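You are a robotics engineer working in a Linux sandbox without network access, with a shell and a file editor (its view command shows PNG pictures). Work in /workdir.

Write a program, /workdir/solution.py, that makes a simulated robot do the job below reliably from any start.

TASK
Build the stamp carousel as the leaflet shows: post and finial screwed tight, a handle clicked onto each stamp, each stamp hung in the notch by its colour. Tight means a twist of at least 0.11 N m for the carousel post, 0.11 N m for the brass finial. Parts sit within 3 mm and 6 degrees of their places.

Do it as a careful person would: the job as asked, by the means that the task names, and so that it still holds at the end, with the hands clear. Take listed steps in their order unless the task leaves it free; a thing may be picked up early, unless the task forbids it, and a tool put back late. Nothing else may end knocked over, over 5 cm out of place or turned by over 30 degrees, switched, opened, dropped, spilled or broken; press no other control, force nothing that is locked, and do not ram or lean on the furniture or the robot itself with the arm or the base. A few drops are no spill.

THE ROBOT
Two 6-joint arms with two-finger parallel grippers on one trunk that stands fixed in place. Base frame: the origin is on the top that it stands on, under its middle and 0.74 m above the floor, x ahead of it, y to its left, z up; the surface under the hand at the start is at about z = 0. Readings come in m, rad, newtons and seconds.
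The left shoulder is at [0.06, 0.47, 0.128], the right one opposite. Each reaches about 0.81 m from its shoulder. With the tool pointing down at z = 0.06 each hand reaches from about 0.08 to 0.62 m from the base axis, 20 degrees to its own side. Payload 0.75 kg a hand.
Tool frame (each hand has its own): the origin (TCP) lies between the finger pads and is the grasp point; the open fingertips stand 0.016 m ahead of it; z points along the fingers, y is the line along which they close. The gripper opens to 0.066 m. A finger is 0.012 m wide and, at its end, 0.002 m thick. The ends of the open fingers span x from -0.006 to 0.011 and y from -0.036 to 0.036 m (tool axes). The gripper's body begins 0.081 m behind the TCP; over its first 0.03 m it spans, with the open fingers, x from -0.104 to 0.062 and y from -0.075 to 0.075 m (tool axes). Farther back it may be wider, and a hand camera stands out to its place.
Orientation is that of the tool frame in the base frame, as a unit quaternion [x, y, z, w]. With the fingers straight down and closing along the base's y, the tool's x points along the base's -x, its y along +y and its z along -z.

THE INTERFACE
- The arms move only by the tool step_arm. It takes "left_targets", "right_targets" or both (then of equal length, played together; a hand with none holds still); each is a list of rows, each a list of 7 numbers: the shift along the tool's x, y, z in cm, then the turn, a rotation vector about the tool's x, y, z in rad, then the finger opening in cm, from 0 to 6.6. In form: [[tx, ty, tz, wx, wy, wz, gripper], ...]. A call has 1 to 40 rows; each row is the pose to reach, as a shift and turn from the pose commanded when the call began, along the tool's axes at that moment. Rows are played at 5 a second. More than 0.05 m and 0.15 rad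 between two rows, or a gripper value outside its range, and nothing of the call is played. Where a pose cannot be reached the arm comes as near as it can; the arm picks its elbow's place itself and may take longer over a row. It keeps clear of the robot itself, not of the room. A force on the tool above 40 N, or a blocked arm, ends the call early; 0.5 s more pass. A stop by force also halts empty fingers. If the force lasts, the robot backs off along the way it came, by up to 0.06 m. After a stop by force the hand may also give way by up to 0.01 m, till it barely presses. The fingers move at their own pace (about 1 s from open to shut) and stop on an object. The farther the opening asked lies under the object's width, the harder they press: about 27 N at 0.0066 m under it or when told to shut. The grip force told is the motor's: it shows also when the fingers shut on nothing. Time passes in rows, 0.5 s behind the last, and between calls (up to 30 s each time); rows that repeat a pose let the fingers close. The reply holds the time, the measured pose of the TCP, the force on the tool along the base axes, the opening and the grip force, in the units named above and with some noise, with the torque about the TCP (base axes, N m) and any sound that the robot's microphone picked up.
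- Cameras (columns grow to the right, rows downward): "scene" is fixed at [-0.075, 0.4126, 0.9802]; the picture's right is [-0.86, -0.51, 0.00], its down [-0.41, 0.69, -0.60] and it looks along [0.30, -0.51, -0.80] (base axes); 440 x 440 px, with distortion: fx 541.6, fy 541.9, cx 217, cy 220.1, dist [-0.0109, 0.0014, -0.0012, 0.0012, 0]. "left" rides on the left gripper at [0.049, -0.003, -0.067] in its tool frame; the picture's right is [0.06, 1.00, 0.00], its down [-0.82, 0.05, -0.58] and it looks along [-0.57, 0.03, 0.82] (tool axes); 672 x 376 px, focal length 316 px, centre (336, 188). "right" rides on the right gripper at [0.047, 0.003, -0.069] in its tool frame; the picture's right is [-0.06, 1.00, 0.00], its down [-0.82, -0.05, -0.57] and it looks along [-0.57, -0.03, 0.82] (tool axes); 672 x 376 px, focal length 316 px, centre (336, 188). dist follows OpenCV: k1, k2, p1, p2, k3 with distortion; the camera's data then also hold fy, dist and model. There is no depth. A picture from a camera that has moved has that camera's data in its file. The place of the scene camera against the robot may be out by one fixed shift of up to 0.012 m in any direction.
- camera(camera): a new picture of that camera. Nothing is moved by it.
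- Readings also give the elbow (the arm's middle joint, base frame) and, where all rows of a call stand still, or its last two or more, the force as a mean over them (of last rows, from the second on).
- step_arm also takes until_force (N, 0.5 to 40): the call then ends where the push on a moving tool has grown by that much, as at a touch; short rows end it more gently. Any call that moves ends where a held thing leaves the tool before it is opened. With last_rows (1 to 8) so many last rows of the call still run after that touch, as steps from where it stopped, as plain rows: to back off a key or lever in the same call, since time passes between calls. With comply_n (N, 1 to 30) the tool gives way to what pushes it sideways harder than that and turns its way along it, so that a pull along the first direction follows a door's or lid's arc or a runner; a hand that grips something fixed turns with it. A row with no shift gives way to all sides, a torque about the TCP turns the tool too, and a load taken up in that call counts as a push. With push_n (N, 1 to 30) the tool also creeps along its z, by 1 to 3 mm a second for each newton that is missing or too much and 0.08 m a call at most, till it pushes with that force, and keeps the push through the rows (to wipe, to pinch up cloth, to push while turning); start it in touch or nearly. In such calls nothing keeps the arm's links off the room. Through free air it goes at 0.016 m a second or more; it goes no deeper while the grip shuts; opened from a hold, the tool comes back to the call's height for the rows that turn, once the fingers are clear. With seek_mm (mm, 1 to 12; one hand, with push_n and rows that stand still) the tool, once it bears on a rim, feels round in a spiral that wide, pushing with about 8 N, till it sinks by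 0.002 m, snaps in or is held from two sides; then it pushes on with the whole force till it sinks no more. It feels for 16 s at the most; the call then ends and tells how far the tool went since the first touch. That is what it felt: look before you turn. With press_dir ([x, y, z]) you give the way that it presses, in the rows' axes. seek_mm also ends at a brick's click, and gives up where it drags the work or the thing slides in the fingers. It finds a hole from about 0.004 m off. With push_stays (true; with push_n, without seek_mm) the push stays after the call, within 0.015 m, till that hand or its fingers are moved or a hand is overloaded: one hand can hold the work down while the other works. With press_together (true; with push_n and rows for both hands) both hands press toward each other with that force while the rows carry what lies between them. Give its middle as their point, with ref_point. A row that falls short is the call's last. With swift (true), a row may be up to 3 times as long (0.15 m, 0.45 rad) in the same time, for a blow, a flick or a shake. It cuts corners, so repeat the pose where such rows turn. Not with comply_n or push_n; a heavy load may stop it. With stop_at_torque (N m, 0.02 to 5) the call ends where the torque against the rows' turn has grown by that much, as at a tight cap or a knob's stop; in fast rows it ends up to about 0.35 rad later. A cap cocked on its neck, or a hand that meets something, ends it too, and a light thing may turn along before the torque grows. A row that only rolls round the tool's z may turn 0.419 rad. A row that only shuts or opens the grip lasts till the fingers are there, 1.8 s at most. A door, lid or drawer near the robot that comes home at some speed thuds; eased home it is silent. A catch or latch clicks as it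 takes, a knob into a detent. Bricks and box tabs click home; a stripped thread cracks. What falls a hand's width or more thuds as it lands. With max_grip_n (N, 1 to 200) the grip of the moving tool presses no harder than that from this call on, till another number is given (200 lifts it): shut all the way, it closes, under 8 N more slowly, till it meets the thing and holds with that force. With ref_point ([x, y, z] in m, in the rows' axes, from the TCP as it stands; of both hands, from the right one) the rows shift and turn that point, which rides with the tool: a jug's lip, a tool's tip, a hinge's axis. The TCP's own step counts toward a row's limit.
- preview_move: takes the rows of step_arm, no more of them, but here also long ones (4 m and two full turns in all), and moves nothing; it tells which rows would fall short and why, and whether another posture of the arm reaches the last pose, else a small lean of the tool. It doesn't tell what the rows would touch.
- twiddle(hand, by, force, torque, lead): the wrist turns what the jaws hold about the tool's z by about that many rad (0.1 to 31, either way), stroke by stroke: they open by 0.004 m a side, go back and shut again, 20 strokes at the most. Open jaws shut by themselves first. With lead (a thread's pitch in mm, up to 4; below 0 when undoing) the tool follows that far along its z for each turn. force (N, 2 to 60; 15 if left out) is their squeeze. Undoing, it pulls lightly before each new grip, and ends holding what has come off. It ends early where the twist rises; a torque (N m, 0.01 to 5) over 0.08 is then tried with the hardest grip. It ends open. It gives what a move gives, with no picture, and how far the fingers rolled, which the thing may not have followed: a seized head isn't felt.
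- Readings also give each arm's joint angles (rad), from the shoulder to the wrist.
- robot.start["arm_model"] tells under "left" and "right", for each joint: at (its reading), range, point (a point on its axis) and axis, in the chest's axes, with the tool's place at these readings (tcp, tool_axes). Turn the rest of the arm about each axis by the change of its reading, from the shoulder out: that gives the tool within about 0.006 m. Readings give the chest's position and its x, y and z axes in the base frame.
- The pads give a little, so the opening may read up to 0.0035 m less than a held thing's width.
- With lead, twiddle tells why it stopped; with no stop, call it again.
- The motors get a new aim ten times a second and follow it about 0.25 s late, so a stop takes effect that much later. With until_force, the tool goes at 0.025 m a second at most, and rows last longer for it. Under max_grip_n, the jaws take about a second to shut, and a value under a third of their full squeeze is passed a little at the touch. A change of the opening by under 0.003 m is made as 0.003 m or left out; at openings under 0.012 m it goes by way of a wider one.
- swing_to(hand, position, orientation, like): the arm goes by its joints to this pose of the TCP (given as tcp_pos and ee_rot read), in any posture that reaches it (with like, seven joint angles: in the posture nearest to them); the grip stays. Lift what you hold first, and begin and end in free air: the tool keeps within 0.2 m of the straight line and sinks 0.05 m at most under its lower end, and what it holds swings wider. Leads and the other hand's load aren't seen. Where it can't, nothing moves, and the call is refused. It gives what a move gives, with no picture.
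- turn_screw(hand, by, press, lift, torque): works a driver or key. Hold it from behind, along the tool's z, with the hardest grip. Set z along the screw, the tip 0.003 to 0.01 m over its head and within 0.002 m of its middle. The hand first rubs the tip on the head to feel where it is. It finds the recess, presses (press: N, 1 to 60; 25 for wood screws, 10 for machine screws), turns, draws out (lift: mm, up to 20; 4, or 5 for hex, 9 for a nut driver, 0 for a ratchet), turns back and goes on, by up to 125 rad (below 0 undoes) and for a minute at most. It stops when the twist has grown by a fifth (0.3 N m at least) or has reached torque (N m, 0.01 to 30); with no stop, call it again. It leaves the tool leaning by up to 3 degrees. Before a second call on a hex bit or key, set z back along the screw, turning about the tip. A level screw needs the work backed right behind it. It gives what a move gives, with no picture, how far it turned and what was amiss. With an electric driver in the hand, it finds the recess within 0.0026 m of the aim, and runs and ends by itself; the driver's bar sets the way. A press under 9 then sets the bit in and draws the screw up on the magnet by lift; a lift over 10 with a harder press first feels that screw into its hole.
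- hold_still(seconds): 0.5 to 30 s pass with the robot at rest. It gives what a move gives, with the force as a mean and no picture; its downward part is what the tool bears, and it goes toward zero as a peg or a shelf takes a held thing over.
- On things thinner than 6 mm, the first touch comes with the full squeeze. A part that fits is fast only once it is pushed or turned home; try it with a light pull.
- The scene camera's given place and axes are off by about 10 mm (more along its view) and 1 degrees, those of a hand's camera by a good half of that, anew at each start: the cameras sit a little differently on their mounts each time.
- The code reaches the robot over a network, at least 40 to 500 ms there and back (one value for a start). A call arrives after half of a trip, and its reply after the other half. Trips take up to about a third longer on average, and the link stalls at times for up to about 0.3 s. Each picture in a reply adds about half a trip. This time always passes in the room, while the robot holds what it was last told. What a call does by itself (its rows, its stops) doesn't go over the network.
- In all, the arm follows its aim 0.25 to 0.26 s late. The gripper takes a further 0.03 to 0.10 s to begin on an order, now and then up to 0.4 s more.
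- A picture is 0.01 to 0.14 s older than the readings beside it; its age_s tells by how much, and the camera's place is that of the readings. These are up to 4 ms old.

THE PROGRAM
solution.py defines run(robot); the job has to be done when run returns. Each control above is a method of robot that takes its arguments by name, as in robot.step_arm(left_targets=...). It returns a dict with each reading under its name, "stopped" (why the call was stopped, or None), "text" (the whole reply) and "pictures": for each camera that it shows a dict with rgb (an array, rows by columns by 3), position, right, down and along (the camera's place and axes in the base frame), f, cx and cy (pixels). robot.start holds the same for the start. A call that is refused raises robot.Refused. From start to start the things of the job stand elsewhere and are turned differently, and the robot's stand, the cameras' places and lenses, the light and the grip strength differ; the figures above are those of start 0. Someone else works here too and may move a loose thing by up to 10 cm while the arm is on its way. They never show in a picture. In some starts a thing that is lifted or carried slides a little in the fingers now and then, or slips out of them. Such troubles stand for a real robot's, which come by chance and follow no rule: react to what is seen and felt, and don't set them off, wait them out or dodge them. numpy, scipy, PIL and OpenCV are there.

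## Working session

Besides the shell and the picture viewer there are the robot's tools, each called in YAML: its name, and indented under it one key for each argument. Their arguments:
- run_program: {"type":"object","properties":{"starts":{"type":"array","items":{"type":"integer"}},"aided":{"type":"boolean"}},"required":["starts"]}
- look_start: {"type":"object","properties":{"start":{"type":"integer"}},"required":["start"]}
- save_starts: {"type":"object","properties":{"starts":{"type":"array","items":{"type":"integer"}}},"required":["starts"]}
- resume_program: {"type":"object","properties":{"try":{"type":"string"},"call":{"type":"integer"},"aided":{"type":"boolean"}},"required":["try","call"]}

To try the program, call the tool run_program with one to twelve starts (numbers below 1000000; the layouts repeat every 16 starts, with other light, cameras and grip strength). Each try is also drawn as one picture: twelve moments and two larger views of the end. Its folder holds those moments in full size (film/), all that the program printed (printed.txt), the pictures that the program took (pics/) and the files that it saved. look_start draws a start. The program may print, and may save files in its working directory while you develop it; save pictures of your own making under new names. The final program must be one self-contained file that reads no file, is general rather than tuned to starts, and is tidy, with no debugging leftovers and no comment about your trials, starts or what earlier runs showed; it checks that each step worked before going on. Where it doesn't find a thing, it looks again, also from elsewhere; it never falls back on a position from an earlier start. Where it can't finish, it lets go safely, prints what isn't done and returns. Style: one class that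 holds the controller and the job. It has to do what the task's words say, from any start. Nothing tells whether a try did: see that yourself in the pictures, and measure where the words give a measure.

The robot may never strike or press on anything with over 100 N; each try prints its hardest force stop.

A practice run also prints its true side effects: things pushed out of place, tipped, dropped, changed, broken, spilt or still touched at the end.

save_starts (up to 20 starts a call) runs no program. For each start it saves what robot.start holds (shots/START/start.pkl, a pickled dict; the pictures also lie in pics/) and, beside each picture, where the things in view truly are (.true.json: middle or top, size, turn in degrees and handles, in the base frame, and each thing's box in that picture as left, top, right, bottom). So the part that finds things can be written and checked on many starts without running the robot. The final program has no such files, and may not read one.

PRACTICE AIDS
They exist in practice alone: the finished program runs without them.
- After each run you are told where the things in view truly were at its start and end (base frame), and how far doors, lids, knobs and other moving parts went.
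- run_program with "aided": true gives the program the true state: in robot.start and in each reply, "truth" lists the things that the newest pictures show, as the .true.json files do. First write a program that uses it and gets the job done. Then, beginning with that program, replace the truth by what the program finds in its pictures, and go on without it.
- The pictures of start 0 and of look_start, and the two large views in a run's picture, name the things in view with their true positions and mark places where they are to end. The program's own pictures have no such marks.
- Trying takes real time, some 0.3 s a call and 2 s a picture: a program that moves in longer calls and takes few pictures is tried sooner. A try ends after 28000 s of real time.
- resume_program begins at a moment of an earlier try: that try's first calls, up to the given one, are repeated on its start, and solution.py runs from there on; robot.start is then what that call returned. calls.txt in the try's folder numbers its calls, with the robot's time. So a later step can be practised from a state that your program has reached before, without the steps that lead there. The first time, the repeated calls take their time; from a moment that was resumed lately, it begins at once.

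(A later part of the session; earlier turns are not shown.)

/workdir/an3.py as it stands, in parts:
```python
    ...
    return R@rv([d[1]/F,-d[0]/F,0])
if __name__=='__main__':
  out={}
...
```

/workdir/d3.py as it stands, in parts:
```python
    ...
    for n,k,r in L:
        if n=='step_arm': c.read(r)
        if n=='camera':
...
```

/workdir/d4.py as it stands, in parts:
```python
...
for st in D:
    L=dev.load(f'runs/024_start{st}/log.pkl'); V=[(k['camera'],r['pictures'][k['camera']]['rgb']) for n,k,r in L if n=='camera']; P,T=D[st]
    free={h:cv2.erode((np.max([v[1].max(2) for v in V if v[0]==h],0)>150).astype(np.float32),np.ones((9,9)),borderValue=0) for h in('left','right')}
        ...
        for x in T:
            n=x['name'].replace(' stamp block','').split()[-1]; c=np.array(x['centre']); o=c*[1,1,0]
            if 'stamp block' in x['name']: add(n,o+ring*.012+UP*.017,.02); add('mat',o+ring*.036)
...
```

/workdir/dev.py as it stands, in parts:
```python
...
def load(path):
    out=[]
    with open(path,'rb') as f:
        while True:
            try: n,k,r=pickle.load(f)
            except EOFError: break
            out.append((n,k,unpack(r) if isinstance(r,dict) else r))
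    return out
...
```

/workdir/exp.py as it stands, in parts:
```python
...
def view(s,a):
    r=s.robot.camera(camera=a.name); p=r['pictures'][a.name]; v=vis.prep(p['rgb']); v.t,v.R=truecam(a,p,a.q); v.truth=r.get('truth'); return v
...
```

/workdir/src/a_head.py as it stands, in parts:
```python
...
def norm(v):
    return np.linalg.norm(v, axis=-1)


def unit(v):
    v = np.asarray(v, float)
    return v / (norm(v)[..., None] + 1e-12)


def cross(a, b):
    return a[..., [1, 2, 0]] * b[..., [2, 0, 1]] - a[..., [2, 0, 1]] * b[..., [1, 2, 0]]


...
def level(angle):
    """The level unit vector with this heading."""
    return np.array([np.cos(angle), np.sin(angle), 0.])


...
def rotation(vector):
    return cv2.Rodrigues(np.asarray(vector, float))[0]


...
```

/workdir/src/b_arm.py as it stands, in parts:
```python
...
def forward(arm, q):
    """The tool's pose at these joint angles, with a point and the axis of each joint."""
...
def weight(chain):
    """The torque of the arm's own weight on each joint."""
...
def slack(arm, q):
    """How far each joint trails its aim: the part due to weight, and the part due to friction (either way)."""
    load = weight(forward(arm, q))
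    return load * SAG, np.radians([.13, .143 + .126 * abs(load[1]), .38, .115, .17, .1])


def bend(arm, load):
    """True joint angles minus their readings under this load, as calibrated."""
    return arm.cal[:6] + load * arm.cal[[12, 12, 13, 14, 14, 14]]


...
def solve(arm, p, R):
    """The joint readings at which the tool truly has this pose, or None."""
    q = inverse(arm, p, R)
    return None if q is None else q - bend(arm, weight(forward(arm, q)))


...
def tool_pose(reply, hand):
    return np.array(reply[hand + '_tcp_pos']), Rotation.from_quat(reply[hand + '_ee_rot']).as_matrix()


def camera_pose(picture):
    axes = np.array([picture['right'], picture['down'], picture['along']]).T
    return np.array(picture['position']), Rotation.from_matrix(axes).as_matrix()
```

View /workdir/v/m.png

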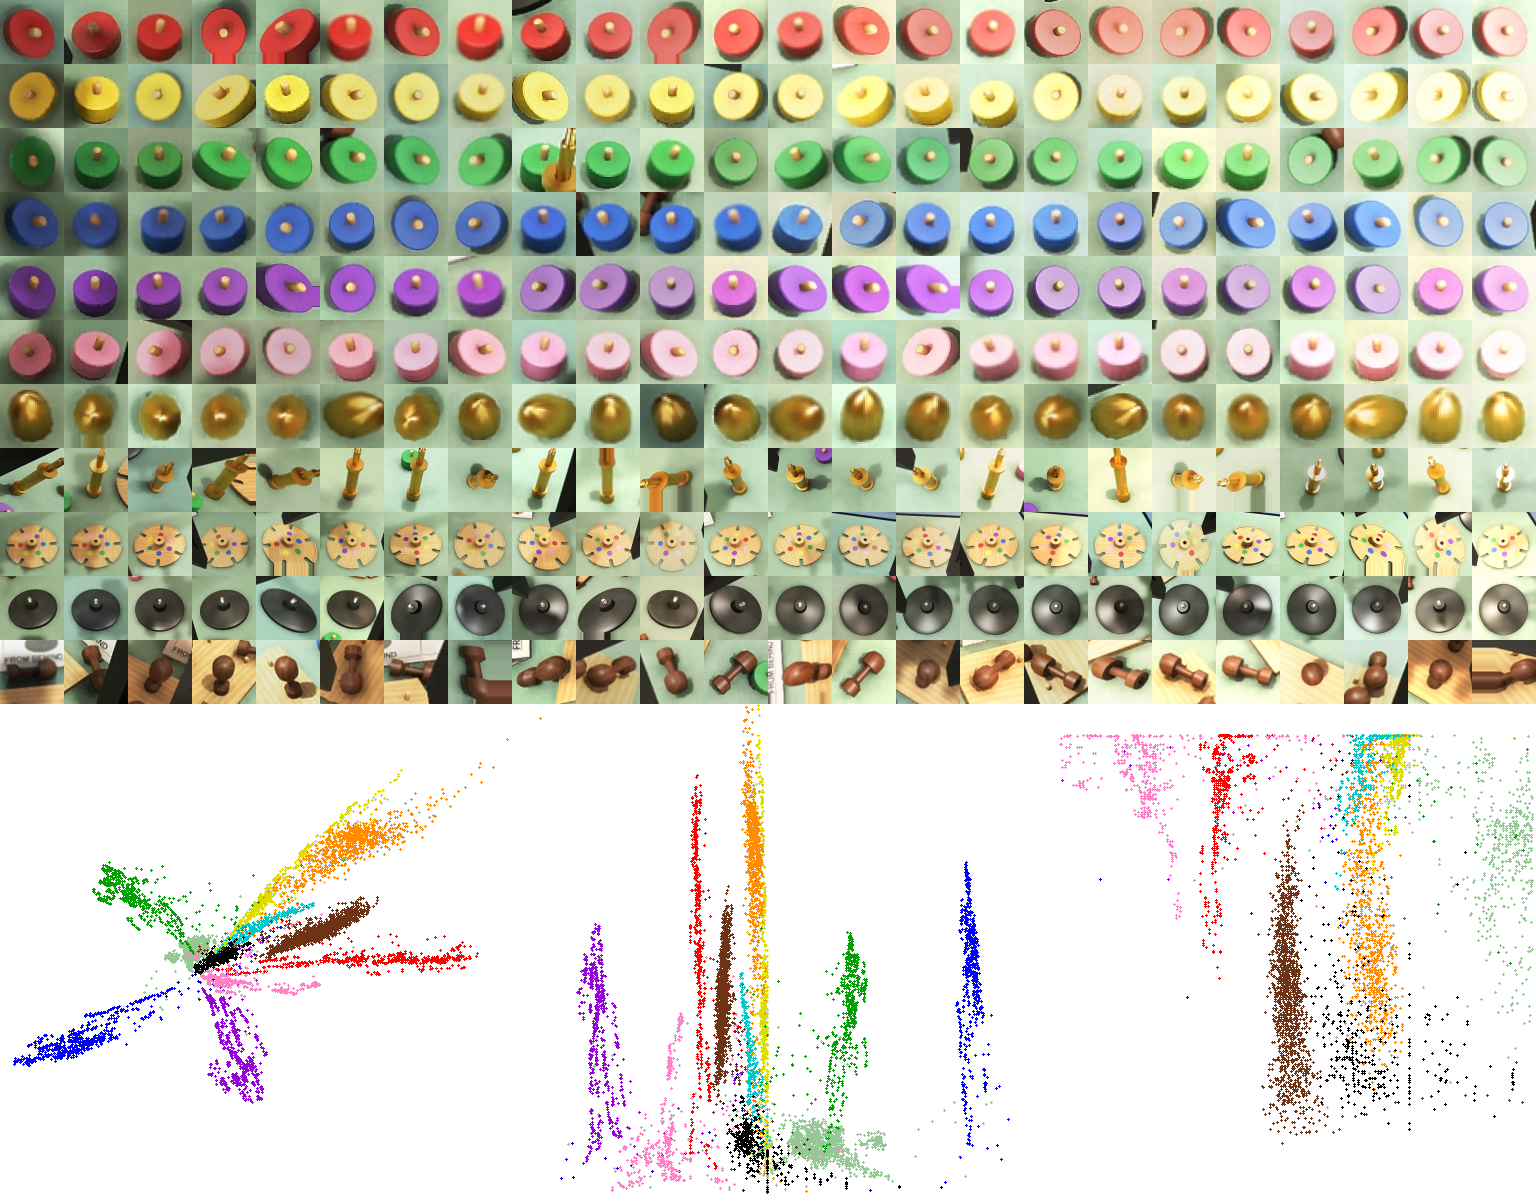

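```bash
cd /workdir; cat > src/c_parts.py <<'EOF'

# --------------------------------------------------------------------------------------------------------------- the parts

# Hue in degrees, chroma and brightness of each material, as: none below, full from, full up to, none above.
PAINT = {'red': ((-10, -3, 13, 19), (.12, .3, 9, 9), (40, 80, 999, 999)),
         'yellow': ((46, 52, 64, 74), (.16, .4, 9, 9), (70, 140, 999, 999)),
         'green': ((85, 105, 145, 160), (.25, .4, 9, 9), (25, 50, 999, 999)),
         'blue': ((190, 203, 232, 245), (.12, .3, 9, 9), (30, 60, 999, 999)),
         'purple': ((-105, -92, -55, -42), (.1, .28, 9, 9), (30, 60, 999, 999)),
         'pink': ((-55, -42, -7, 3), (.02, .09, .75, .95), (60, 110, 999, 999)),
         'brass': ((32, 39, 57, 66), (.45, .8, 9, 9), (20, 40, 999, 999)),
         'beech': ((29, 36, 58, 66), (.14, .26, .95, 1.2), (60, 110, 999, 999)),
         'walnut': ((10, 17, 29, 35), (.18, .36, 1.2, 1.5), (12, 25, 180, 230)),
         'black': ((-120, -100, 70, 95), (-1, 0, .32, .45), (-1, 0, 115, 210)),
         'mat': ((62, 78, 165, 185), (.03, .07, .33, .42), (30, 55, 999, 999))}
COLOURS = ('red', 'yellow', 'green', 'blue', 'purple', 'pink')    # the leaflet's order, anticlockwise round the wheel


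def part(paint, profile, solids, core, rests, grasp, width):
    """profile: radius and height of the outline; solids: radius, bottom and top of the cylinders that stand for it;
    core: radius and height of its thickest piece; rests: height of the core and tilt in degrees as it may come to rest;
    grasp: the height at which it is taken and how far behind the fingertips; width: the opening when it is held. All in mm."""
    solids = mm(solids, 3)
    ring = np.array([level(a) for a in np.arange(6) * np.pi / 3])
    cuts = [(r, z) for r, low, high in solids if r > .004 for z in np.linspace(low, high, int((high - low) / .016) + 3)[1:-1]]
    return Record(paint=paint, profile=mm(profile, 2), solids=solids, core=mm(core), grasp=mm(grasp), width=mm(width),
                  rests=[(z / 1000, np.radians(tilt)) for z, tilt in rests],
                  inside=np.concatenate([ring * r * .7 + UP * z for r, z in cuts]),
                  outside=np.concatenate([ring * (r * 1.15 + .005) + UP * z for r, z in cuts]))


PARTS = {
    'foot': part('black', [0, 0, 60, 0, 60, 6, 58, 7.5, 15.5, 15, 12, 26, 4, 26, 4, 37, 3, 38, 0, 38],
                 [60, 0, 8, 38, 8, 13, 14, 13, 26, 4, 26, 38], (45, 9), [(9, 0)], (22, 6), (20, 32)),
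    'post': part('brass', [0, 0, 12, 0, 12, 14, 9, 14, 9, 66, 13, 66, 13, 70, 5, 70, 5, 93, 4, 94, 3, 94, 3, 105, 2, 106, 0, 106],
                 [12, 0, 14, 9, 14, 66, 13, 66, 70, 4.5, 70, 106], (11, 35), [(35, 0), (12.5, 89)], (50, 6), (13, 26)),
    'wheel': part('beech', [0, 0, 75.3, 0, 75.3, 8, 15, 8, 15, 24, 0, 24],
                  [75, 0, 8, 15, 8, 24], (55, 6), [(6, 0)], (17, 6), (25, 32)),
    'finial': part('brass', [0, 0, 12.4, 0, 12.4, 11.5, 10.8, 18, 6.7, 23, 1.5, 27, 0, 27],
                   [12.4, 0, 18, 7, 18, 27], (12, 11), [(11, 0), (12.4, 90)], (9, 5.5), (19, 27)),
    'handle': part('walnut', [0, 0, 10, 0, 10, 11, 4.5, 16, 4.5, 35.2, 11.8, 35.2, 12.5, 39.6, 12.5, 46.8, 10.1, 52, 4.3, 56, 0, 56],
                   [10, 0, 13, 4.5, 13, 35, 12.5, 35, 54], (12.5, 44),
                   [(44, 0), (54, 0), (12.5, 86), (22.5, 86), (12.5, 100), (22.5, 72)], (43.2, 6.5), (20, 28)),
    **{colour: part(colour, [0, 0, 16.7, 0, 16.7, 2, 18, 2, 18, 19, 17, 19.7, 0, 19.7],
                    [18, 0, 19.7, 3.5, 19.7, 29], (18, 12), [(12, 0), (22, 0), (18, 90)], (11, 7), (31, 39)) for colour in COLOURS}}


def ramp(x, knots):
    return np.clip(np.minimum((x - knots[0]) / (knots[1] - knots[0]), (knots[3] - x) / (knots[3] - knots[2] + 1e-6)), 0, 1)


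def shades(rgb):
    """Hue in degrees, chroma and brightness."""
    logs = np.log(rgb.astype(np.float32) + 6)
    x, y = logs[..., 0] - (logs[..., 1] + logs[..., 2]) / 2, (logs[..., 1] - logs[..., 2]) * .866
    return np.degrees(np.arctan2(y, x)), np.hypot(x, y), np.maximum(np.maximum(rgb[..., 0], rgb[..., 1]), rgb[..., 2]).astype(np.float32)


def likeness(paint, rgb):
    """How well these pixels fit a material, from 0 to 1."""
    hues, chromas, values = PAINT[paint]
    hue, chroma, value = shades(rgb)
    middle = (hues[1] + hues[2]) / 2
    by_hue = ramp((hue - middle + 180) % 360 - 180 + middle, hues)
    if paint == 'black':
        by_hue = np.maximum(by_hue, np.clip(2 - chroma / .06, 0, 1))
    return by_hue * ramp(chroma, chromas) * ramp(value, values)


def solids_of(things):
    """Rows of base point, axis, radius and length."""
    rows = [(*(thing.o + thing.a * low), *thing.a, r, high - low) for thing in things for r, low, high in PARTS[thing.kind].solids]
    return np.array(rows).reshape(-1, 8)


def core_of(thing):
    return thing.o + thing.a * PARTS[thing.kind].core[1]


def upright(thing):
    return thing.a[2] > .97


def solid_distance(points, solids):
    """The distance of each point from the nearest of these cylinders."""
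    if not len(solids):
        return np.full(len(points), 1.)
    base, axis, radius, length = solids[:, :3], solids[:, 3:6], solids[:, 6], solids[:, 7]
    along = points @ axis.T - (base * axis).sum(1)
    squared = (points ** 2).sum(1)[:, None] - 2 * points @ base.T + (base ** 2).sum(1)
    out, over = np.sqrt(np.maximum(squared - along ** 2, 0)) - radius, abs(along - length / 2) - length / 2
    return np.where((out > 0) & (over > 0), np.hypot(out, over), np.maximum(out, over)).min(1)


def box_distance(points, box):
    excess = abs((points - box.centre) @ box.axes) - box.half
    return norm(np.maximum(excess, 0)) + np.minimum(excess.max(1), 0)


def hidden(points, eye, solids, margin=.001):
    """Whether one of these cylinders stands between each point and the eye."""
    base, axis, radius, length = solids[:, :3], solids[:, 3:6], solids[:, 6] + margin, solids[:, 7]
    sight = eye - points
    along, rate = points @ axis.T - (base * axis).sum(1), sight @ axis.T + 1e-12
    a = (sight ** 2).sum(1)[:, None] - rate ** 2 + 1e-12
    b = (points * sight).sum(1)[:, None] - sight @ base.T - along * rate
    c = (points ** 2).sum(1)[:, None] - 2 * points @ base.T + (base ** 2).sum(1) - along ** 2 - radius ** 2
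    root = np.sqrt(np.maximum(b * b - a * c, 0))
    bottom, top = -along / rate, (length - along) / rate
    enter = np.maximum(np.maximum((-b - root) / a, np.minimum(bottom, top)), .02)
    return (enter < np.minimum(np.minimum((-b + root) / a, np.maximum(bottom, top)), 1)).any(1)

EOF
cat > src/d_vision.py <<'EOF'

# ------------------------------------------------------------------------------------------------------------ the pictures

# One finger in the tool's axes, y counted from its pad: the corners that bound what it hides, and three of its sharp edges.
FINGER_HULL = mm([7, 0, 16, 0, 0, 16, 8.6, 2.2, 14.5, 15.5, 18, -20.7, 22, 24, -27, 28, 32, -50, 0, 45, -52, -29, 7, -55, -20, 5, -34], 3)
FINGER_EDGES = [(mm([15.41, 17.93, -20.7]), mm([8.56, 2.16, 14.24]), 20), (mm([7.04, -.07, 15.56]), mm([.53, -.13, 15.5]), 5),
                (mm([-2.43, .1, 13.11]), mm([-19.86, 4.99, -34.27]), 20)]
# How far the calibration may be from nought: joint offsets, the camera's shift and turn, and the joints' give under weight.
CAL_SPREAD = np.r_[np.radians([1.2, 1.2, 1.2, 2, 2, 2]), mm([7, 7, 7]), np.radians([.6, .6, .6, .1, .2, .4])]


def project(view, points):
    local = (points - view.eye) @ view.R
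    return local[..., :2] / np.maximum(local[..., 2:], 1e-3) * view.f + view.centre


def sight(view, pixels):
    return np.c_[(pixels - view.centre) / view.f, np.ones(len(pixels))] @ view.R.T


def sample(image, pixels, border=cv2.BORDER_REPLICATE):
    flat = pixels.reshape(-1, 2).astype(np.float32)
    padded = np.resize(flat, (len(flat) // 256 + 1, 256, 2))
    values = cv2.remap(image, padded, None, cv2.INTER_LINEAR, borderMode=border)
    return values.reshape(-1, *image.shape[2:])[:len(flat)].reshape(*pixels.shape[:-1], *image.shape[2:])


def in_view(view, pixels):
    return sample(view.free, pixels, cv2.BORDER_CONSTANT) > 250


def mount(arm):
    """The camera's place and axes in the tool's frame."""
    return arm.camera[0] + arm.cal[6:9], rotation(arm.cal[9:12]) @ arm.camera[1]


def place_camera(view):
    view.chain = forward(view.arm, view.q + bend(view.arm, view.load))
    shift, turn = mount(view.arm)
    view.eye, view.R = view.chain.p + view.chain.R @ shift, view.chain.R @ turn


def mask_fingers(view):
    free = np.full(view.image.shape[:2], 255, np.uint8)
    for side in (1, -1):
        corners = (FINGER_HULL + [0, view.width / 2, 0]) * [1, side, 1]
        hull = cv2.convexHull(project(view, view.chain.p + corners @ view.chain.R.T).astype(np.int32))
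        cv2.fillConvexPoly(free, hull, 0)
    view.free = cv2.erode(free, np.ones((7, 7), np.uint8), borderValue=0)


def outline(profile, origin, axis, eye, step):
    """Points on the visible outline of a turned body, about step apart, with their outward normals."""
    r, z = profile.T
    height = (eye - origin) @ axis
    toward = eye - origin - height * axis
    distance = norm(toward) + 1e-9
    frame = np.array([toward / distance, cross(axis, toward / distance), axis])
    dr, dz = np.diff(r), np.diff(z)
    length = np.hypot(dr, dz)
    out, up = dz / length, -dr / length
    limit = np.arccos(np.clip((out * r[:-1] - up * (height - z[:-1])) / (np.maximum(out, 1e-9) * distance), -1, 1))
    rows = []
    for i in range(len(length)):
        if 0 < limit[i] < np.pi:
            count = max(1, round(length[i] / step))
            rows += [(i + (k + .5) / count, limit[i], 0) for k in range(count)]
        if i and dr[i - 1] * dz[i] > dz[i - 1] * dr[i]:
            count = round(abs(limit[i] - limit[i - 1]) * r[i] / step)
            rows += [(i, limit[i - 1] + (limit[i] - limit[i - 1]) * (k + .5) / count, 1) for k in range(count)]
    rows = np.array(rows).reshape(-1, 3)
    index, angle, on_rim = np.r_[rows, rows * [1, -1, 1]].T
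    i, c, s, knots = index.astype(int), np.cos(angle), np.sin(angle), np.arange(len(r))
    points = np.c_[c * np.interp(index, knots, r), s * np.interp(index, knots, r), np.interp(index, knots, z)]
    rays = unit([distance, 0, height] - points)
    normals = np.c_[out[i] * c, out[i] * s, up[i]]
    rim = unit(cross(rays, np.c_[-s, c, 0 * c]))
    rim *= np.sign((rim * (normals + np.c_[out[i - 1] * c, out[i - 1] * s, up[i - 1]])).sum(1))[:, None]
    normals = np.where(on_rim[:, None] > 0, rim, normals)
    probes = (points + normals * .0003)[:, None] + rays[:, None] * np.geomspace(.002, np.hypot(z[-1], 2 * r.max()), 18)[:, None]
    seen = ~(np.hypot(probes[..., 0], probes[..., 1]) < np.interp(probes[..., 2], z, r, left=-1, right=-1)).any(1)
    return origin + points[seen] @ frame, normals[seen] @ frame


def edges(view, pixels, normals, paint, reach):
    """The offset along each normal at which the material ends, the edge's contrast, and the likeness just inside it."""
    steps = np.arange(-reach - 3, reach + 3.1, .5)
    line = pixels[:, None] + normals[:, None] * steps[:, None]
    aside = (normals[:, ::-1] * [.9, -.9])[:, None]
    rgb = sample(view.image, np.array([line - aside, line, line + aside])).astype(np.float32).mean(0)
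    like, tone = likeness(paint, rgb), np.sqrt(rgb)
    jump = tone[:, 3:-9] - tone[:, 9:-3]
    contrast = norm(jump - .5 * jump.mean(-1, keepdims=True))
    inner, outer = (like[:, :-12] + like[:, 2:-10]) / 2, (like[:, 10:-2] + like[:, 12:]) / 2
    merit = np.sqrt(contrast) * (.3 + inner) * (1.3 - outer) * np.exp(-.5 * (steps[6:-6] / (reach + 1)) ** 2)
    rows, best = np.arange(len(pixels)), merit.argmax(1)
    window = rgb[rows[:, None], best[:, None] + np.arange(13)]
    levels = (window * unit(window[:, :3].mean(1) - window[:, -3:].mean(1))[:, None]).sum(2)
    slope = levels[:, :-2] - levels[:, 2:]
    slope = np.maximum(slope - .4 * slope.max(1, keepdims=True), 0) + 1e-6
    return steps[6:-6][best] + slope @ np.arange(-2.5, 2.6, .5) / slope.sum(1), contrast[rows, best], inner[rows, best]


def edge_equations(view, points, normals, offsets, pivot):
    """How each point moves along its normal in the picture as its body shifts and turns about the pivot."""
    local = (points - view.eye) @ view.R
    gradient = np.c_[normals, -(normals * local[:, :2]).sum(1) / local[:, 2]] * (view.f / local[:, 2:]) @ view.R.T
    return np.c_[gradient, cross(points - pivot, gradient)], offsets


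def trace(view, kind, origin, axis, reach, solids):
    """Holds a part's outline against a picture. None if too little of it shows."""
    centre = origin + axis * PARTS[kind].core[1]
    depth = (centre - view.eye) @ view.R[:, 2]
    if depth < .05 or norm(centre - view.eye) > .55 or (abs(project(view, centre) - view.centre) > view.centre + 120).any():
        return None
    step = max(3 * depth / view.f, PARTS[kind].core[0] / 14)
    points, normals = outline(PARTS[kind].profile, origin, axis, view.eye, step)
    pixels = project(view, points)
    shown = in_view(view, pixels) & ~hidden(points, view.eye, solids)
    if shown.sum() < max(10, .2 * len(shown)):
        return None
    points, pixels, normals = points[shown], pixels[shown], unit((normals[shown] @ view.R)[:, :2])
    offsets, contrast, inner = edges(view, pixels, normals, PARTS[kind].paint, reach)
    slopes, offsets = edge_equations(view, points, normals, offsets, centre)
    trust = ramp(contrast, (.15, .5, 99, 99)) * (.3 + .7 * inner)
    sharp = ramp(contrast, (.2, .6, 99, 99)) * ramp(abs(offsets), (-1, 0, 1, 2.2))
    return Record(slopes=slopes, offsets=offsets, trust=trust, shown=shown.mean(), size=PARTS[kind].core[0] / depth * view.f,
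                  score=sharp.mean() * (.4 + .6 * ramp(inner.mean(), (.1, .6, 9, 9))))


def normal_equations(slopes, offsets, trust, scale):
    weights = trust / (1 + (offsets / scale) ** 2)
    return slopes.T @ (slopes * weights[:, None]), slopes.T @ (offsets * weights)


def fit(views, kind, origin, axis, spread, solids, reaches=(6, 4, 2, 2)):
    """Fits a part to its outline in these pictures. spread: how far it may shift along, and turn about, the base's axes."""
    core = PARTS[kind].core[1]
    prior = np.diag(np.asarray(spread, float) ** -2) if np.ndim(spread) == 1 else np.linalg.inv(spread)
    moved, traces = np.zeros(6), []
    for reach in reaches:
        traces = [t for t in (trace(view, kind, origin, axis, reach, solids) for view in views) if t]
        if not traces:
            return None
        slopes, offsets, trust = (np.concatenate([getattr(t, name) for t in traces]) for name in ('slopes', 'offsets', 'trust'))
        step = np.zeros(6)
        for scale in (.6 * reach, .35 * reach, .25 * reach):
            matrix, pull = normal_equations(slopes, offsets - slopes @ step, trust * .3, scale)
            step += np.linalg.solve(matrix + prior, pull - prior @ (moved + step))
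        centre, axis, moved = origin + axis * core + step[:3], rotation(step[3:]) @ axis, moved + step
        origin = centre - axis * core
    return Record(kind=kind, o=origin, a=axis, traces=traces, information=matrix, pull=pull - matrix @ (step - step),
                  moved=moved, prior=prior, score=np.average([t.score for t in traces], weights=[t.shown * t.size for t in traces]),
                  shown=sum(t.shown for t in traces))

EOF
```

```text
(no output)
```

```bash
cd /workdir; python3 - <<'EOF'
s=open('src/d_vision.py').read()
i=s.index("    return Record(kind=kind, o=origin")
s=s[:i]+'''    weights = [t.shown * t.size for t in traces]
    return Record(kind=kind, o=origin, a=axis, information=matrix, pull=prior @ moved, moved=moved, size=traces[0].size,
                  score=np.average([t.score for t in traces], weights=weights), shown=sum(t.shown for t in traces))


def guesses(views, kind, rests):
    """Poses at which the colours in these pictures suggest such a part, the likeliest first."""
    model = PARTS[kind]
    maps, centres, axes = [], [], []
    for view in views:
        free = (view.free[::2, ::2] > 0).astype(np.float32)
        like = likeness(model.paint, cv2.GaussianBlur(view.image, (3, 3), 0)[::2, ::2]) * free
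        maps.append(np.dstack([like, free]))
        blurred = cv2.GaussianBlur(like, (0, 0), .25 * model.core[0] * view.f / max(1.15 * view.eye[2], .1))
        rows, columns = np.nonzero((blurred == cv2.dilate(blurred, np.ones((7, 7)))) & (blurred > .25))
        best = np.argsort(-blurred[rows, columns])[:30]
        for ray in sight(view, 2. * np.c_[columns[best], rows[best]]):
            for height, tilt in rests:
                centre = view.eye + ray * (height - view.eye[2]) / min(ray[2], -1e-3)
                if norm(centre - view.eye) < .5 and (centre[:2] > AREA[0]).all() and (centre[:2] < AREA[1]).all():
                    for yaw in np.arange(16 if tilt else 1) * np.pi / 8:
                        centres.append(centre)
                        axes.append(level(yaw) * np.sin(tilt) + UP * np.cos(tilt))
    if not centres:
        return []
    axes = np.array(axes)
    origins = np.array(centres) - axes * model.core[1]
    side = unit(cross(axes + [1e-3, 0, 0], UP))
    frames = np.stack([side, cross(axes, side), axes], 1).astype(np.float32)
    shares = []
    for probes in (model.inside, model.outside):
        points = origins[:, None].astype(np.float32) + probes.astype(np.float32) @ frames
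        sums = sum(sample(m, project(view, points) / 2, cv2.BORDER_CONSTANT).mean(1) * (norm(origins - view.eye) < .5)[:, None]
                   for view, m in zip(views, maps))
        shares.append(sums[:, 0] / (sums[:, 1] + .1 * np.sqrt(len(views))))
    merit = shares[0] - .6 * shares[1]
    return [Record(kind=kind, o=origins[i], a=axes[i]) for i in np.argsort(-merit)[:1500] if merit[i] > .12]


def overlap(first, second):
    """Whether two parts would claim the same room."""
    inner = first.o + np.outer(np.linspace(.15, .85, 5) * PARTS[first.kind].profile[-1, 1], first.a)
    return solid_distance(inner, solids_of([second])).min() < .002

'''
s=s.replace("def project(view, points):","AREA = np.array([[-.02, -.62], [.70, .36]])    # where the job's things are looked for\n\n\ndef project(view, points):").replace("\n\n\nAREA","\nAREA")
s=s.replace('''def sample(image, pixels, border=cv2.BORDER_REPLICATE):
    flat = pixels.reshape(-1, 2).astype(np.float32)
    padded = np.resize(flat, (len(flat) // 256 + 1, 256, 2))
''','''def sample(image, pixels, border=cv2.BORDER_REPLICATE):
    flat = pixels.reshape(-1, 2)
    padded = np.zeros((len(flat) // 256 + 1, 256, 2), np.float32)
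    padded.reshape(-1, 2)[:len(flat)] = np.clip(flat, -9999, 9999)
''')
s=s.replace('''def edge_equations(view, points, normals, offsets, pivot):''','''def edge_slopes(view, points, normals, pivot):''').replace("cross(points - pivot, gradient)], offsets","cross(points - pivot, gradient)]").replace("    slopes, offsets = edge_equations(view, points, normals, offsets, centre)\n","    slopes = edge_slopes(view, points, normals, centre)\n")
open('src/d_vision.py','w').write(s)
EOF
cat > src/f_class.py <<'EOF'

class Trouble(Exception):
    """A step did not go as planned and has to be tried again."""


class Carousel:
    """The controller and the job."""

    def __init__(self, robot):
        self.robot = robot
        self.left, self.right = self.arms = [self.new_arm(hand, index) for index, hand in enumerate(('left', 'right'))]
        self.read(robot.start)
        for arm in self.arms:
            arm.aim = arm.q + slack(arm, arm.q)[0]
        self.views, self.things, self.spots = [], [], []

    def new_arm(self, hand, index):
        start = self.robot.start
        model, picture = start['arm_model'][hand], start['pictures'][hand]
        (p, R), (eye, axes) = tool_pose(start, hand), camera_pose(picture)
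        return Record(name=hand, index=index, shoulder=np.add(model['point'][1], start['chest position']),
                      signs=np.array([-1, 1, 1, -1, 1, -1] if hand == 'left' else [1] * 6),
                      limits=np.array(model['range'])[JOINTS] * [[1], [1], [1], [.7], [1], [1]] + [.04, -.04],
                      camera=(R.T @ (eye - p), R.T @ axes), cal=np.zeros(15), cal_prior=(np.zeros(15), np.diag(CAL_SPREAD ** -2)),
                      side=np.zeros(6), opening=OPEN, held=None)

    def read(self, reply):
        self.reply = reply
        for arm in self.arms:
            arm.q = np.array(reply[arm.name + '_joint angles'])[JOINTS] * arm.signs
            chain = forward(arm, arm.q)
            jacobian = cross(chain.axes, chain.p - chain.points).T
            miss = tool_pose(reply, arm.name)[0] - chain.p
            arm.q = arm.q + np.clip(jacobian.T @ np.linalg.solve(jacobian @ jacobian.T + .01 * np.eye(3), miss), -5e-4, 5e-4)
            arm.width = reply[arm.name + '_grip_width']

EOF
cat > src/g_see.py <<'EOF'
    # ---- seeing

    def snap(self, arm):
        picture = self.robot.camera(camera=arm.name)['pictures'][arm.name]
        view = Record(arm=arm, q=arm.q, load=weight(forward(arm, arm.q)), width=arm.width, image=np.ascontiguousarray(picture['rgb']),
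                      f=picture['f'], centre=np.array([picture['cx'], picture['cy']]) - .5, sightings={})
        place_camera(view)
        mask_fingers(view)
        return view

    def fit_fingers(self, arm, views):
        """Tells how the camera sits on its mount from where the open fingers show in its pictures."""
        backdrop = np.sort([view.image for view in views], axis=0)[-2]
        gradient = [cv2.Sobel(np.sqrt(cv2.GaussianBlur(backdrop[..., 1].astype(np.float32), (0, 0), 3)), -1, *d) for d in ((1, 0), (0, 1))]
        view = Record(image=backdrop, f=views[0].f, centre=views[0].centre)
        view.eye, view.R = mount(arm)
        points, normals = [], []
        for side in (1, -1):
            for first, last, count in FINGER_EDGES:
                points.append((np.linspace(first, last, count) + [0, views[0].width / 2, 0]) * [1, side, 1])
                along = unit(np.diff(project(view, points[-1][[0, -1]]), axis=0)[0])
                normals += [side * np.array([-along[1], along[0]])] * count
        points, normals = np.concatenate(points), np.array(normals)
        shifts = np.stack(np.meshgrid(*[np.arange(-.02, .0201, .0016)] * 3), -1).reshape(-1, 3)
        pixels = project(view, points - shifts[:, None])
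        merit = sum(sample(g, pixels, cv2.BORDER_CONSTANT) * n for g, n in zip(gradient, normals.T)).mean(1)
        arm.cal[6:9] = shifts[merit.argmax()]
        prior = np.diag(CAL_SPREAD[6:12] ** -2)
        for reach in (8, 5, 3, 2, 2):
            view.eye, view.R = mount(arm)
            pixels = project(view, points)
            offsets, contrast, _ = edges(view, pixels, normals, 'black', reach)
            trust = ramp(contrast, (.5, 1.5, 99, 99)) * (abs(pixels - view.centre) < view.centre - 4).all(1)
            matrix, pull = normal_equations(-edge_slopes(view, points, normals, view.eye), offsets, trust, .5 * reach)
            arm.cal[6:12] += np.linalg.solve(matrix + prior, pull - prior @ arm.cal[6:12])
        mean, information = arm.cal_prior
        mean[6:12] = arm.cal[6:12]
        information[6:12, 6:12] = np.linalg.inv(np.linalg.inv(matrix + prior) + np.diag([.0003] * 3 + [.002] * 3) ** 2)
        for view in views:
            place_camera(view)
            mask_fingers(view)

    def others(self, *things):
        return solids_of([thing for thing in self.things if not any(thing is t for t in things)])

    def put(self, thing, origin, axis=UP):
        """Notes that a thing has come to rest at a new place."""
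        thing.o, thing.a = np.array(origin), np.array(axis)
        spread = np.array([.03, .03, .004, .15, .15, .15])
        if upright(thing):
            support = min((0, BOARD_TOP), key=lambda z: abs(z - thing.o[2]))
            if abs(support - thing.o[2]) < .005:
                thing.o, thing.a = core_of(thing) * [1, 1, 0] + UP * support, UP
                spread[2:] = .0002, .002, .002, .002
        thing.spot = Record(index=len(self.spots), core=core_of(thing), a=thing.a, first=(core_of(thing), thing.a), spread=spread)
        self.spots.append(thing.spot)
        if not any(thing is t for t in self.things):
            self.things.append(thing)
        return thing

    def drop(self, thing):
        self.things = [t for t in self.things if t is not thing]

    def note(self, view, thing, found):
        """Keeps a fit, in the camera's axes, as a measurement for the calibration."""
        covariance = np.linalg.inv(found.information + np.diag([.05] * 3 + [.5] * 3) ** 2 * 0 + np.diag([400.] * 3 + [4.] * 3))
        offset, ray = covariance @ found.pull, core_of(found) - view.eye
        covariance[:3, :3] += np.eye(3) * (.0016 * norm(ray)) ** 2 + np.outer(ray, ray) * (.7 / found.size) ** 2
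        covariance[3:, 3:] += np.eye(3) * .03 ** 2
        to_camera = np.kron(np.eye(2), view.R.T)
        whiten = np.linalg.cholesky(np.linalg.inv(to_camera @ covariance @ to_camera.T)).T
        view.sightings[thing.spot.index] = (ray @ view.R, found.a @ view.R, to_camera @ offset, whiten)

    def adjust(self, scales=(3,)):
        """Fits the calibration of both arms and the places of all things to every measurement so far."""
        size = 30 + 6 * len(self.spots)
        for scale in scales:
            matrix, pull = np.zeros((size, size)), np.zeros(size)
            for arm in self.arms:
                block = slice(15 * arm.index, 15 * arm.index + 15)
                matrix[block, block], pull[block] = arm.cal_prior[1], arm.cal_prior[1] @ (arm.cal_prior[0] - arm.cal)
            for spot in self.spots:
                block = slice(30 + 6 * spot.index, 36 + 6 * spot.index)
                matrix[block, block] = np.diag(spot.spread ** -2)
                pull[block] = np.r_[spot.first[0] - spot.core, cross(spot.a, spot.first[1])] / spot.spread ** 2
            for view in self.views:
                chain, to_camera = view.chain, np.kron(np.eye(2), view.R.T)
                for index, (core, axis, offset, whiten) in view.sightings.items():
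                    spot = self.spots[index]
                    error = whiten @ (np.r_[(spot.core - view.eye) @ view.R - core, cross(axis, spot.a @ view.R)] - offset)
                    joints = np.c_[cross(chain.axes, spot.core - chain.points), chain.axes]
                    loaded = joints * view.load[:, None]
                    motion = np.r_[joints, np.c_[chain.R.T, np.zeros((3, 3))], np.c_[cross(chain.R.T, spot.core - view.eye), chain.R.T],
                                   [loaded[1], loaded[2], loaded[3] + loaded[4]]]
                    slopes = whiten @ to_camera @ np.c_[-motion.T, np.eye(6)]
                    where = np.r_[15 * view.arm.index + np.arange(15), 30 + 6 * index + np.arange(6)]
                    trust = 1 / (1 + error @ error / scale ** 2)
                    matrix[np.ix_(where, where)] += trust * slopes.T @ slopes
                    pull[where] -= trust * slopes.T @ error
            step = np.linalg.solve(matrix, pull)
            for arm in self.arms:
                arm.cal = arm.cal + step[15 * arm.index:15 * arm.index + 15]
            for spot, change in zip(self.spots, step[30:].reshape(-1, 6)):
                spot.core, spot.a = spot.core + change[:3], rotation(change[3:]) @ spot.a
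            for view in self.views:
                place_camera(view)
        for thing in self.things:
            if thing.spot:
                thing.a = thing.spot.a
                thing.o = thing.spot.core - thing.a * PARTS[thing.kind].core[1]

    def refit(self, view, thing, leeway=.003, reaches=(5, 3, 2)):
        """The thing as this one picture shows it, or None."""
        spread = [leeway, leeway, leeway / 3] + [.01 + leeway * 2 if upright(thing) else .05] * 3
        return fit([view], thing.kind, thing.o, thing.a, spread, self.others(thing), reaches)

    def measure_all(self, views, leeway, reaches):
        for view in views:
            view.sightings = {}
            for thing in self.things:
                found = self.refit(view, thing, leeway, reaches)
                if found and found.score > .55 and found.shown > .4:
                    self.note(view, thing, found)
        self.adjust((12, 6, 3, 3))

    def search(self, kind, views, rests=None, leeway=.002, tries=10):
        """Parts of this kind that the pictures show and that are not known yet, the surest first."""
        tried, found, solids = [], [], self.others()
        for guess in guesses(views, kind, rests or PARTS[kind].rests):
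            core = core_of(guess)
            if any(norm(core - c) < .6 * PARTS[kind].core[0] and guess.a @ a > .85 for c, a in tried):
                continue
            if any(overlap(guess, thing) for thing in self.things + [f for f in found if f.score > .75]):
                continue
            near = sorted((view for view in views if in_view(view, project(view, core))), key=lambda view: norm(view.eye - core))[:6]
            tried.append((core, guess.a))
            reach = round(max(7, PARTS[kind].core[0] * 350))
            spread = [.01, .01, leeway] + [leeway * 5 if upright(guess) else .2] * 3
            result = fit(near, kind, guess.o, guess.a, spread, solids, (reach, reach // 2 + 2, 4, 2, 2))
            if result and result.score > .5 and result.shown > .55 and abs(result.moved[2]) < .004 + 2 * leeway:
                result.merit = result.score - .15 / result.shown
                found.append(result)
            if len(tried) >= tries:
                break
        kept = []
        for result in sorted(found, key=lambda f: -f.merit):
            if not any(overlap(result, other) or overlap(other, result) for other in kept + self.things):
                kept.append(result)
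        return kept

    def calibrate(self, views):
        """The first calibration: parts that exist only once, found in each picture on its own, tie the pictures together."""
        for arm in self.arms:
            self.fit_fingers(arm, [view for view in views if view.arm is arm])
        for kind in ('foot', 'wheel', 'post') + COLOURS:
            seen = [(view, found) for view in views
                    for found in self.search(kind, [view], PARTS[kind].rests[:1], .006, 3) if found.score > .6]
            groups = [[(view, other) for view, other in seen if norm(other.o - found.o) < .05] for _, found in seen]
            group = max(groups, key=lambda group: sum(found.score - .55 for _, found in group), default=[])
            if len(group) > 1:
                thing = self.put(Record(kind=kind), np.mean([found.o for _, found in group], axis=0) * [1, 1, 0])
                for view, found in group:
                    self.note(view, thing, found)
        self.views += views
        self.adjust((50, 20, 10, 5, 3))
        self.measure_all(views, .005, (8, 5, 3, 2))

    def find(self, kind, views):
        """Adds the parts of a kind that are still missing, as far as the pictures show them."""
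        wanted = (6 if kind == 'handle' else 1) - sum(thing.kind == kind for thing in self.things)
        if wanted > 0:
            for found in self.search(kind, views, tries=6 + 10 * wanted)[:wanted]:
                self.put(Record(kind=kind, score=found.score, shown=found.shown), found.o, found.a)

    def take_stock(self, views):
        for _ in range(2):
            for kind in ('foot', 'wheel', 'post') + COLOURS + ('finial', 'handle'):
                self.find(kind, views)
            self.measure_all(views, .003, (6, 3, 2))

EOF
sed -i 's/ + np.diag(\[.05\] \* 3 + \[.5\] \* 3) \*\* 2 \* 0//' src/g_see.py
sed -i "s/^COLOURS = .*/&\nBOARD_TOP = .010/" src/c_parts.py
cat > build.py <<'EOF'
import glob
def build():
    s=''.join(open(f).read() for f in sorted(glob.glob('/workdir/src/*.py'))); open('/workdir/sol.py','w').write(s.rstrip()+'\n')
build()
EOF
cat > p1.py <<'EOF'
import build,sys,time,dev,pickle
from sol import *
np.set_printoptions(precision=2,suppress=True,linewidth=200)
def surveyed(st):
    L=dev.load(f'runs/024_start{st}/log.pkl')
    class R: start=L[0][2]
    c=Carousel(R); V=[]; T={}
    for n,k,r in L:
        if n=='step_arm': c.read(r)
        if n=='camera':
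            R.camera=lambda camera:r; V.append(c.snap(getattr(c,k['camera'])))
            for t in r['truth']: T[t['name'],tuple(t['centre'])]=t
    return c,V,list(T.values())
def kind(t): return t['name'].replace(' stamp block','').split()[-1]
def compare(c,T):
    out=[]
    for t in T:
        k=kind(t)
        if k not in PARTS or 'letter' in t['name']: continue
        h=.0145 if k in COLOURS else PARTS[k].profile[-1,1]/2
        E=[(x.o+x.a*h-t['centre'],x) for x in c.things if x.kind==k]
        if not E: out.append(k+' MISSING'); continue
        e,x=min(E,key=lambda e:norm(e[0])); n=sum(x.spot.index in v.sightings for v in c.views)
        out.append(f"{k[:3]} {norm(e)*1e3:.1f}/{n}"+(f"/{x.score:.2f}" if hasattr(x,'score') else ''))
    print('  ',' '.join(out))
if __name__=='__main__':
  for st in map(int,sys.argv[1:]):
    c,V,T=surveyed(st); t0=time.time(); c.calibrate(V); t1=time.time(); c.take_stock(V)
    print(st,round(t1-t0,1),round(time.time()-t1,1),*[(a.cal[6:9]*1e3).round(1) for a in c.arms],*[np.degrees(a.cal[:6]).round(1) for a in c.arms]); compare(c,T)
    for a in c.arms: pass
    pickle.dump(({k:v for k,v in vars(c).items() if k!='robot'},T),open(f'/tmp/s{st}.pkl','wb'))
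EOF
export OMP_NUM_THREADS=1 OPENBLAS_NUM_THREADS=1; python3 p1.py 0 6
```

```text
Traceback (most recent call last):
  File "/workdir/p1.py", line 28, in <module>
    c,V,T=surveyed(st); t0=time.time(); c.calibrate(V); t1=time.time(); c.take_stock(V)
                                        ~~~~~~~~~~~^^^
  File "/workdir/sol.py", line 669, in calibrate
    for found in self.search(kind, [view], PARTS[kind].rests[:1], .006, 3) if found.score > .6]
                 ~~~~~~~~~~~^^^^^^^^^^^^^^^^^^^^^^^^^^^^^^^^^^^^^^^^^^^^^^
  File "/workdir/sol.py", line 647, in search
    near = sorted((view for view in views if in_view(view, project(view, core))), key=lambda view: norm(view.eye - core))[:6]
           ~~~~~~^^^^^^^^^^^^^^^^^^^^^^^^^^^^^^^^^^^^^^^^^^^^^^^^^^^^^^^^^^^^^^^^^^^^^^^^^^^^^^^^^^^^^^^^^^^^^^^^^^^^^^^^
  File "/workdir/sol.py", line 647, in <genexpr>
    near = sorted((view for view in views if in_view(view, project(view, core))), key=lambda view: norm(view.eye - core))[:6]
                                             ~~~~~~~^^^^^^^^^^^^^^^^^^^^^^^^^^^
  File "/workdir/sol.py", line 309, in in_view
    return sample(view.free, pixels, cv2.BORDER_CONSTANT) > 250
           ~~~~~~^^^^^^^^^^^^^^^^^^^^^^^^^^^^^^^^^^^^^^^^
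  File "/workdir/sol.py", line 305, in sample
    return values.reshape(-1, *image.shape[2:])[:len(flat)].reshape(*pixels.shape[:-1], *image.shape[2:])
           ~~~~~~~~~~~~~~~~~~~~~~~~~~~~~~~~~~~~~~~~~~~~~~~~~~~~~~~~^^^^^^^^^^^^^^^^^^^^^^^^^^^^^^^^^^^^^^
TypeError: reshape() takes exactly 1 argument (0 given)
```

```bash
cd /workdir; sed -i 's/reshape(\*pixels.shape\[:-1\], \*image.shape\[2:\])/reshape(pixels.shape[:-1] + image.shape[2:])/' src/d_vision.py; export OMP_NUM_THREADS=1 OPENBLAS_NUM_THREADS=1; (python3 p1.py 0 1 2 3 4 5 > /tmp/a.txt 2>&1 & python3 p1.py 6 7 8 9 10 11 > /tmp/b.txt 2>&1; wait); cat /tmp/a.txt /tmp/b.txt
```

```text
0 2.1 4.3 [-9.5 -3.1 -4.1] [ 4.9 -2.4 -5.1] [-1.   0.5  0.2  1.6 -1.7 -1. ] [-0.4  0.1  0.2  0.4 -1.  -1. ]
   foo 2.9/7 whe 2.1/3 red 3.8/7 yel 4.9/6 gre 2.3/4 blu 4.7/6 pur 5.6/5 pin 4.9/8 pos 3.3/2/0.66 fin 2.2/3/0.96 han 4.0/7/0.93 han 3.6/8/0.92 han 3.0/9/0.94 han 5.5/6/0.92 han 4.7/6/0.95 han 1.9/5/0.90
1 2.2 4.6 [ 0.1 -1.8 -1. ] [-3.2 -4.   5.4] [-0.2 -0.1  0.   1.   0.2 -1.1] [-0.9  0.1 -0.1  2.5  0.2  1.1]
   foo 1.9/8 whe 2.0/3 red 2.4/5 yel 1.7/7 gre 1.5/8 blu 1.9/5 pur 2.6/6 pin 2.9/6 pos 371.8/1/0.57 fin 1.9/3/1.00 han 1.6/6/0.93 han 2.2/6/0.92 han 1.9/8/0.89 han 1.9/7/0.97 han 2.0/6/0.95 han 1.9/6/0.85
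2 2.1 4.4 [-5.4  0.7 -0. ] [-5.  -1.2  1.6] [-0.7 -0.2  0.1  0.9 -1.3  0.3] [ 0.5  0.2 -0.3 -2.5  0.6  0.9]
   foo 2.8/7 whe 3.4/4 red 2.6/4 yel 2.3/6 gre 1.8/7 blu 1.1/5 pur 1.1/6 pin 2.7/4 pos 1.8/4/0.88 han 2.3/3/0.93 han 2.3/7/0.93 han 2.4/5/0.92 han 2.6/7/0.96 han 2.5/7/0.96 han 2.5/5/0.95 fin 2.8/4/0.99
3 2.2 4.7 [ 3.3 -4.6 -3.4] [12.1 -5.6 -2.9] [ 0.6 -0.4  0.3 -2.5 -0.1 -2.1] [ 0.3 -0.4  0.5 -1.9  0.4 -0.4]
   foo 4.2/9 whe 4.4/4 red 2.6/7 yel 3.5/7 gre 3.2/6 blu 3.9/6 pin 4.6/6 post MISSING fin 4.0/3/0.98 han 2.7/7/0.92 han 2.6/8/0.92 han 2.3/8/0.89 han 3.1/6/0.95 han 3.2/6/0.80 han 3.4/5/0.82 pur 3.1/5
4 2.3 4.5 [-1.4  2.1  4.8] [7.3 2.7 0.4] [-0.5  0.7 -0.7  2.8 -1.9 -0.3] [ 0.2  0.3  0.2 -0.7 -3.5  0.8]
   foo 10.9/6 whe 12.9/3 red 10.9/5 yel 11.5/6 gre 11.4/6 blu 12.1/8 pur 11.4/5 pin 11.2/4 pos 12.0/3/0.80 fin 12.2/3/1.00 han 11.4/7/0.82 han 11.1/8/0.96 han 10.6/6/0.87 han 10.6/8/0.79 han 10.8/9/0.93 han 12.0/8/0.91
5 2.2 5.2 [ 2.7  1.6 -4.6] [ 7.  -0.2 -5.7] [-0.2  0.1 -0.1  1.7  1.  -2.6] [ 1.1  0.5 -0.3 -2.9  0.2  2.3]
   foo 1.5/8 whe 1.0/7 red 449.5/3 yel 3.1/5 gre 2.9/5 blu 2.3/6 pur 1.5/4 pink MISSING pos 1.4/4/0.88 han 2.6/7/0.93 han 2.3/8/0.88 han 2.1/6/0.93 han 3.2/5/0.83 han 2.6/6/0.93 han 2.1/5/0.95 fin 1.1/4/1.00
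6 2.2 3.6 [ 0.2  1.4 -1.9] [-0.7 -4.3 -4.1] [-0.1  0.2 -0.1 -0.  -1.8  0.8] [ 0.8  0.4 -0.4 -3.  -1.   1.9]
   foo 6.1/8 whe 4.9/3 red 6.4/6 yel 6.1/6 gre 6.7/6 blu 7.0/5 pur 6.7/6 pink MISSING pos 5.0/5 fin 10.8/4/0.81 han 7.1/7/0.93 han 6.1/8/0.94 han 5.8/7/0.94 han 6.4/6/0.90 han 6.0/8/0.95 han 6.0/7/0.96
7 2.6 3.3 [ 8.   3.1 -4.5] [ 3.9 -2.2 -2.7] [ 0.5 -0.3 -0.2 -1.6  1.5  1.3] [-0.1  0.2 -0.2 -0.4  1.7 -2.5]
   foo 3.5/8 whe 3.8/6 red 4.0/6 yel 3.1/5 gre 3.2/8 blu 3.7/8 pur 3.4/6 pin 4.1/7 pos 3.4/5 fin 2.8/4/1.00 han 3.5/8/0.94 han 3.4/7/0.96 han 2.8/7/0.90 han 3.8/5/0.96 han 3.2/7/0.97 han 3.3/6/0.93
8 2.1 4.5 [ 0.7 -6.4 -6.3] [10.8  0.2 -5.9] [-0.9 -0.2  0.3  1.3 -2.2 -1.6] [-0.5  0.4 -0.3  0.   0.8 -2.7]
   foo 1.6/7 whe 3.5/3 red 2.1/8 yel 1.7/7 gre 1.1/5 blu 1.2/6 pur 1.6/5 pin 0.8/6 pos 1.6/2/0.80 fin 2.7/3/0.97 han 2.6/7/0.87 han 3.1/8/0.87 han 2.1/9/0.89 han 4.1/5/0.77 han 3.7/7/0.83 han 2.9/6/0.90
9 2.1 4.3 [-3.   0.3  1.3] [-3.1  0.7 -4.5] [ 1.3 -0.9  0.4 -3.6  1.3  1.5] [ 0.5 -0.6  0.7 -1.1 -0.2  0.8]
   foo 2.3/8 whe 2.5/3/0.74 red 2.7/5 yel 2.0/6 gre 1.9/4 blu 2.4/7 pur 2.1/7 pin 2.2/4 pos 2.0/4/0.88 han 3.0/5/0.85 han 2.8/7/0.95 han 2.3/5/0.86 han 3.4/4/0.93 han 2.9/7/0.97 han 1.8/7/0.95 fin 1.5/3/0.99
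10 1.9 3.4 [ 6.4 -2.7 -6.1] [-3.8  4.8 -1.2] [ 1.  -0.1 -0.3 -2.6  1.1 -1.7] [-0.   0.5 -0.  -0.3  1.3 -3.2]
   foo 2.3/7 whe 3.4/3 red 2.8/5 yel 2.3/5 blu 2.6/6 pur 2.8/8 pin 3.4/5 pos 3.1/4/0.84 fin 2.6/3/0.98 han 3.4/9/0.90 han 3.1/6/0.94 han 3.4/7/0.94 han 3.7/5/0.88 han 2.9/3/0.91 han 3.3/5/0.93 gre 2.5/6
11 2.2 4.4 [  5.    4.4 -12.6] [  5.4   2.4 -10.2] [-1.1 -0.2  0.   1.5 -1.5  2.2] [-0.9  0.   0.2  0.7  1.1 -2.9]
   foo 0.8/6 whe 2.1/6 red 1.5/5 yel 1.2/6 gre 1.5/8 blu 3.6/5 pur 3.5/5 pin 2.5/5 pos 2.1/6/0.86 han 3.7/7/0.89 han 2.4/8/0.93 han 1.8/7/0.94 han 3.7/6/0.86 han 2.6/7/0.88 han 2.6/8/0.93 fin 1.9/4/1.00
```

```bash
cd /workdir; cat > dbg.py <<'EOF'
import pickle,sys
from sol import *
import sol
np.set_printoptions(precision=2,suppress=True,linewidth=200)
def restore(f):
    d,T=pickle.load(open(f,'rb')); c=Carousel.__new__(Carousel); vars(c).update(d); return c,T
def crop(view,th,solids=np.zeros((0,8)),size=250,text='',reach=3):
    P,N=outline(PARTS[th.kind].profile,th.o,th.a,view.eye,.002); u=project(view,P); n=unit((N@view.R)[:,:2]); sh=in_view(view,u)&~hidden(P,view.eye,solids)
    off,con,inn=edges(view,u,n,PARTS[th.kind].paint,reach); mid=(u.min(0)+u.max(0))/2; sc=size/((u.max(0)-u.min(0)).max()+24); lo=mid-size/2/sc
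    im=cv2.warpAffine(view.image,np.array([[sc,0,-lo[0]*sc],[0,sc,-lo[1]*sc]]),(size,size),flags=cv2.INTER_CUBIC)
    for p,e,s,c in zip((u-lo)*sc,(u+n*off[:,None]-lo)*sc,sh,con):
        if s: cv2.circle(im,tuple(int(i) for i in p.round()),1,(255,0,255),-1); cv2.circle(im,tuple(int(i) for i in e.round()),1,(0,255,255) if c>.5 else (0,0,255),-1)
    im=im[::-1,::-1].copy(); cv2.putText(im,text,(2,12),0,.42,(255,255,255),3); cv2.putText(im,text,(2,12),0,.42,(0,0,0),1); return im
def sheet(ims,cols=6,out='/workdir/v/m.png'):
    while len(ims)%cols: ims.append(ims[0]*0)
    cv2.imwrite(out,np.vstack([np.hstack(ims[i:i+cols]) for i in range(0,len(ims),cols)])[:,:,::-1])
if __name__=='__main__':
    ims=[]
    for arg in sys.argv[1:]:
        st,k=arg.split(':'); c,T=restore(f'/tmp/s{st}.pkl'); o=np.array([t['centre'] for t in T if k in t['name'].split()][0])*[1,1,0]
        f=[x for x in c.things if x.kind=='foot'][0]; o+=f.o-np.array([t['centre'] for t in T if 'foot' in t['name']][0])*[1,1,0]; th=Record(kind=k,o=o,a=UP); S=solids_of([x for x in c.things if norm(x.o-o)>.01]); n=0
        for v in c.views:
            r=fit([v],k,o,UP,[.003,.003,.001,.01,.01,.01],S,(5,3,2))
            if r and r.shown>.5 and n<6: n+=1; ims.append(crop(v,r,S,text=f'{arg} s{r.score:.2f} v{r.shown:.1f} {norm(r.moved[:3])*1e3:.1f}'))
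    sheet(ims)
EOF
python3 dbg.py 0:post 1:post 3:post 5:pink 6:pink 6:finial
```

```text
(no output)
```

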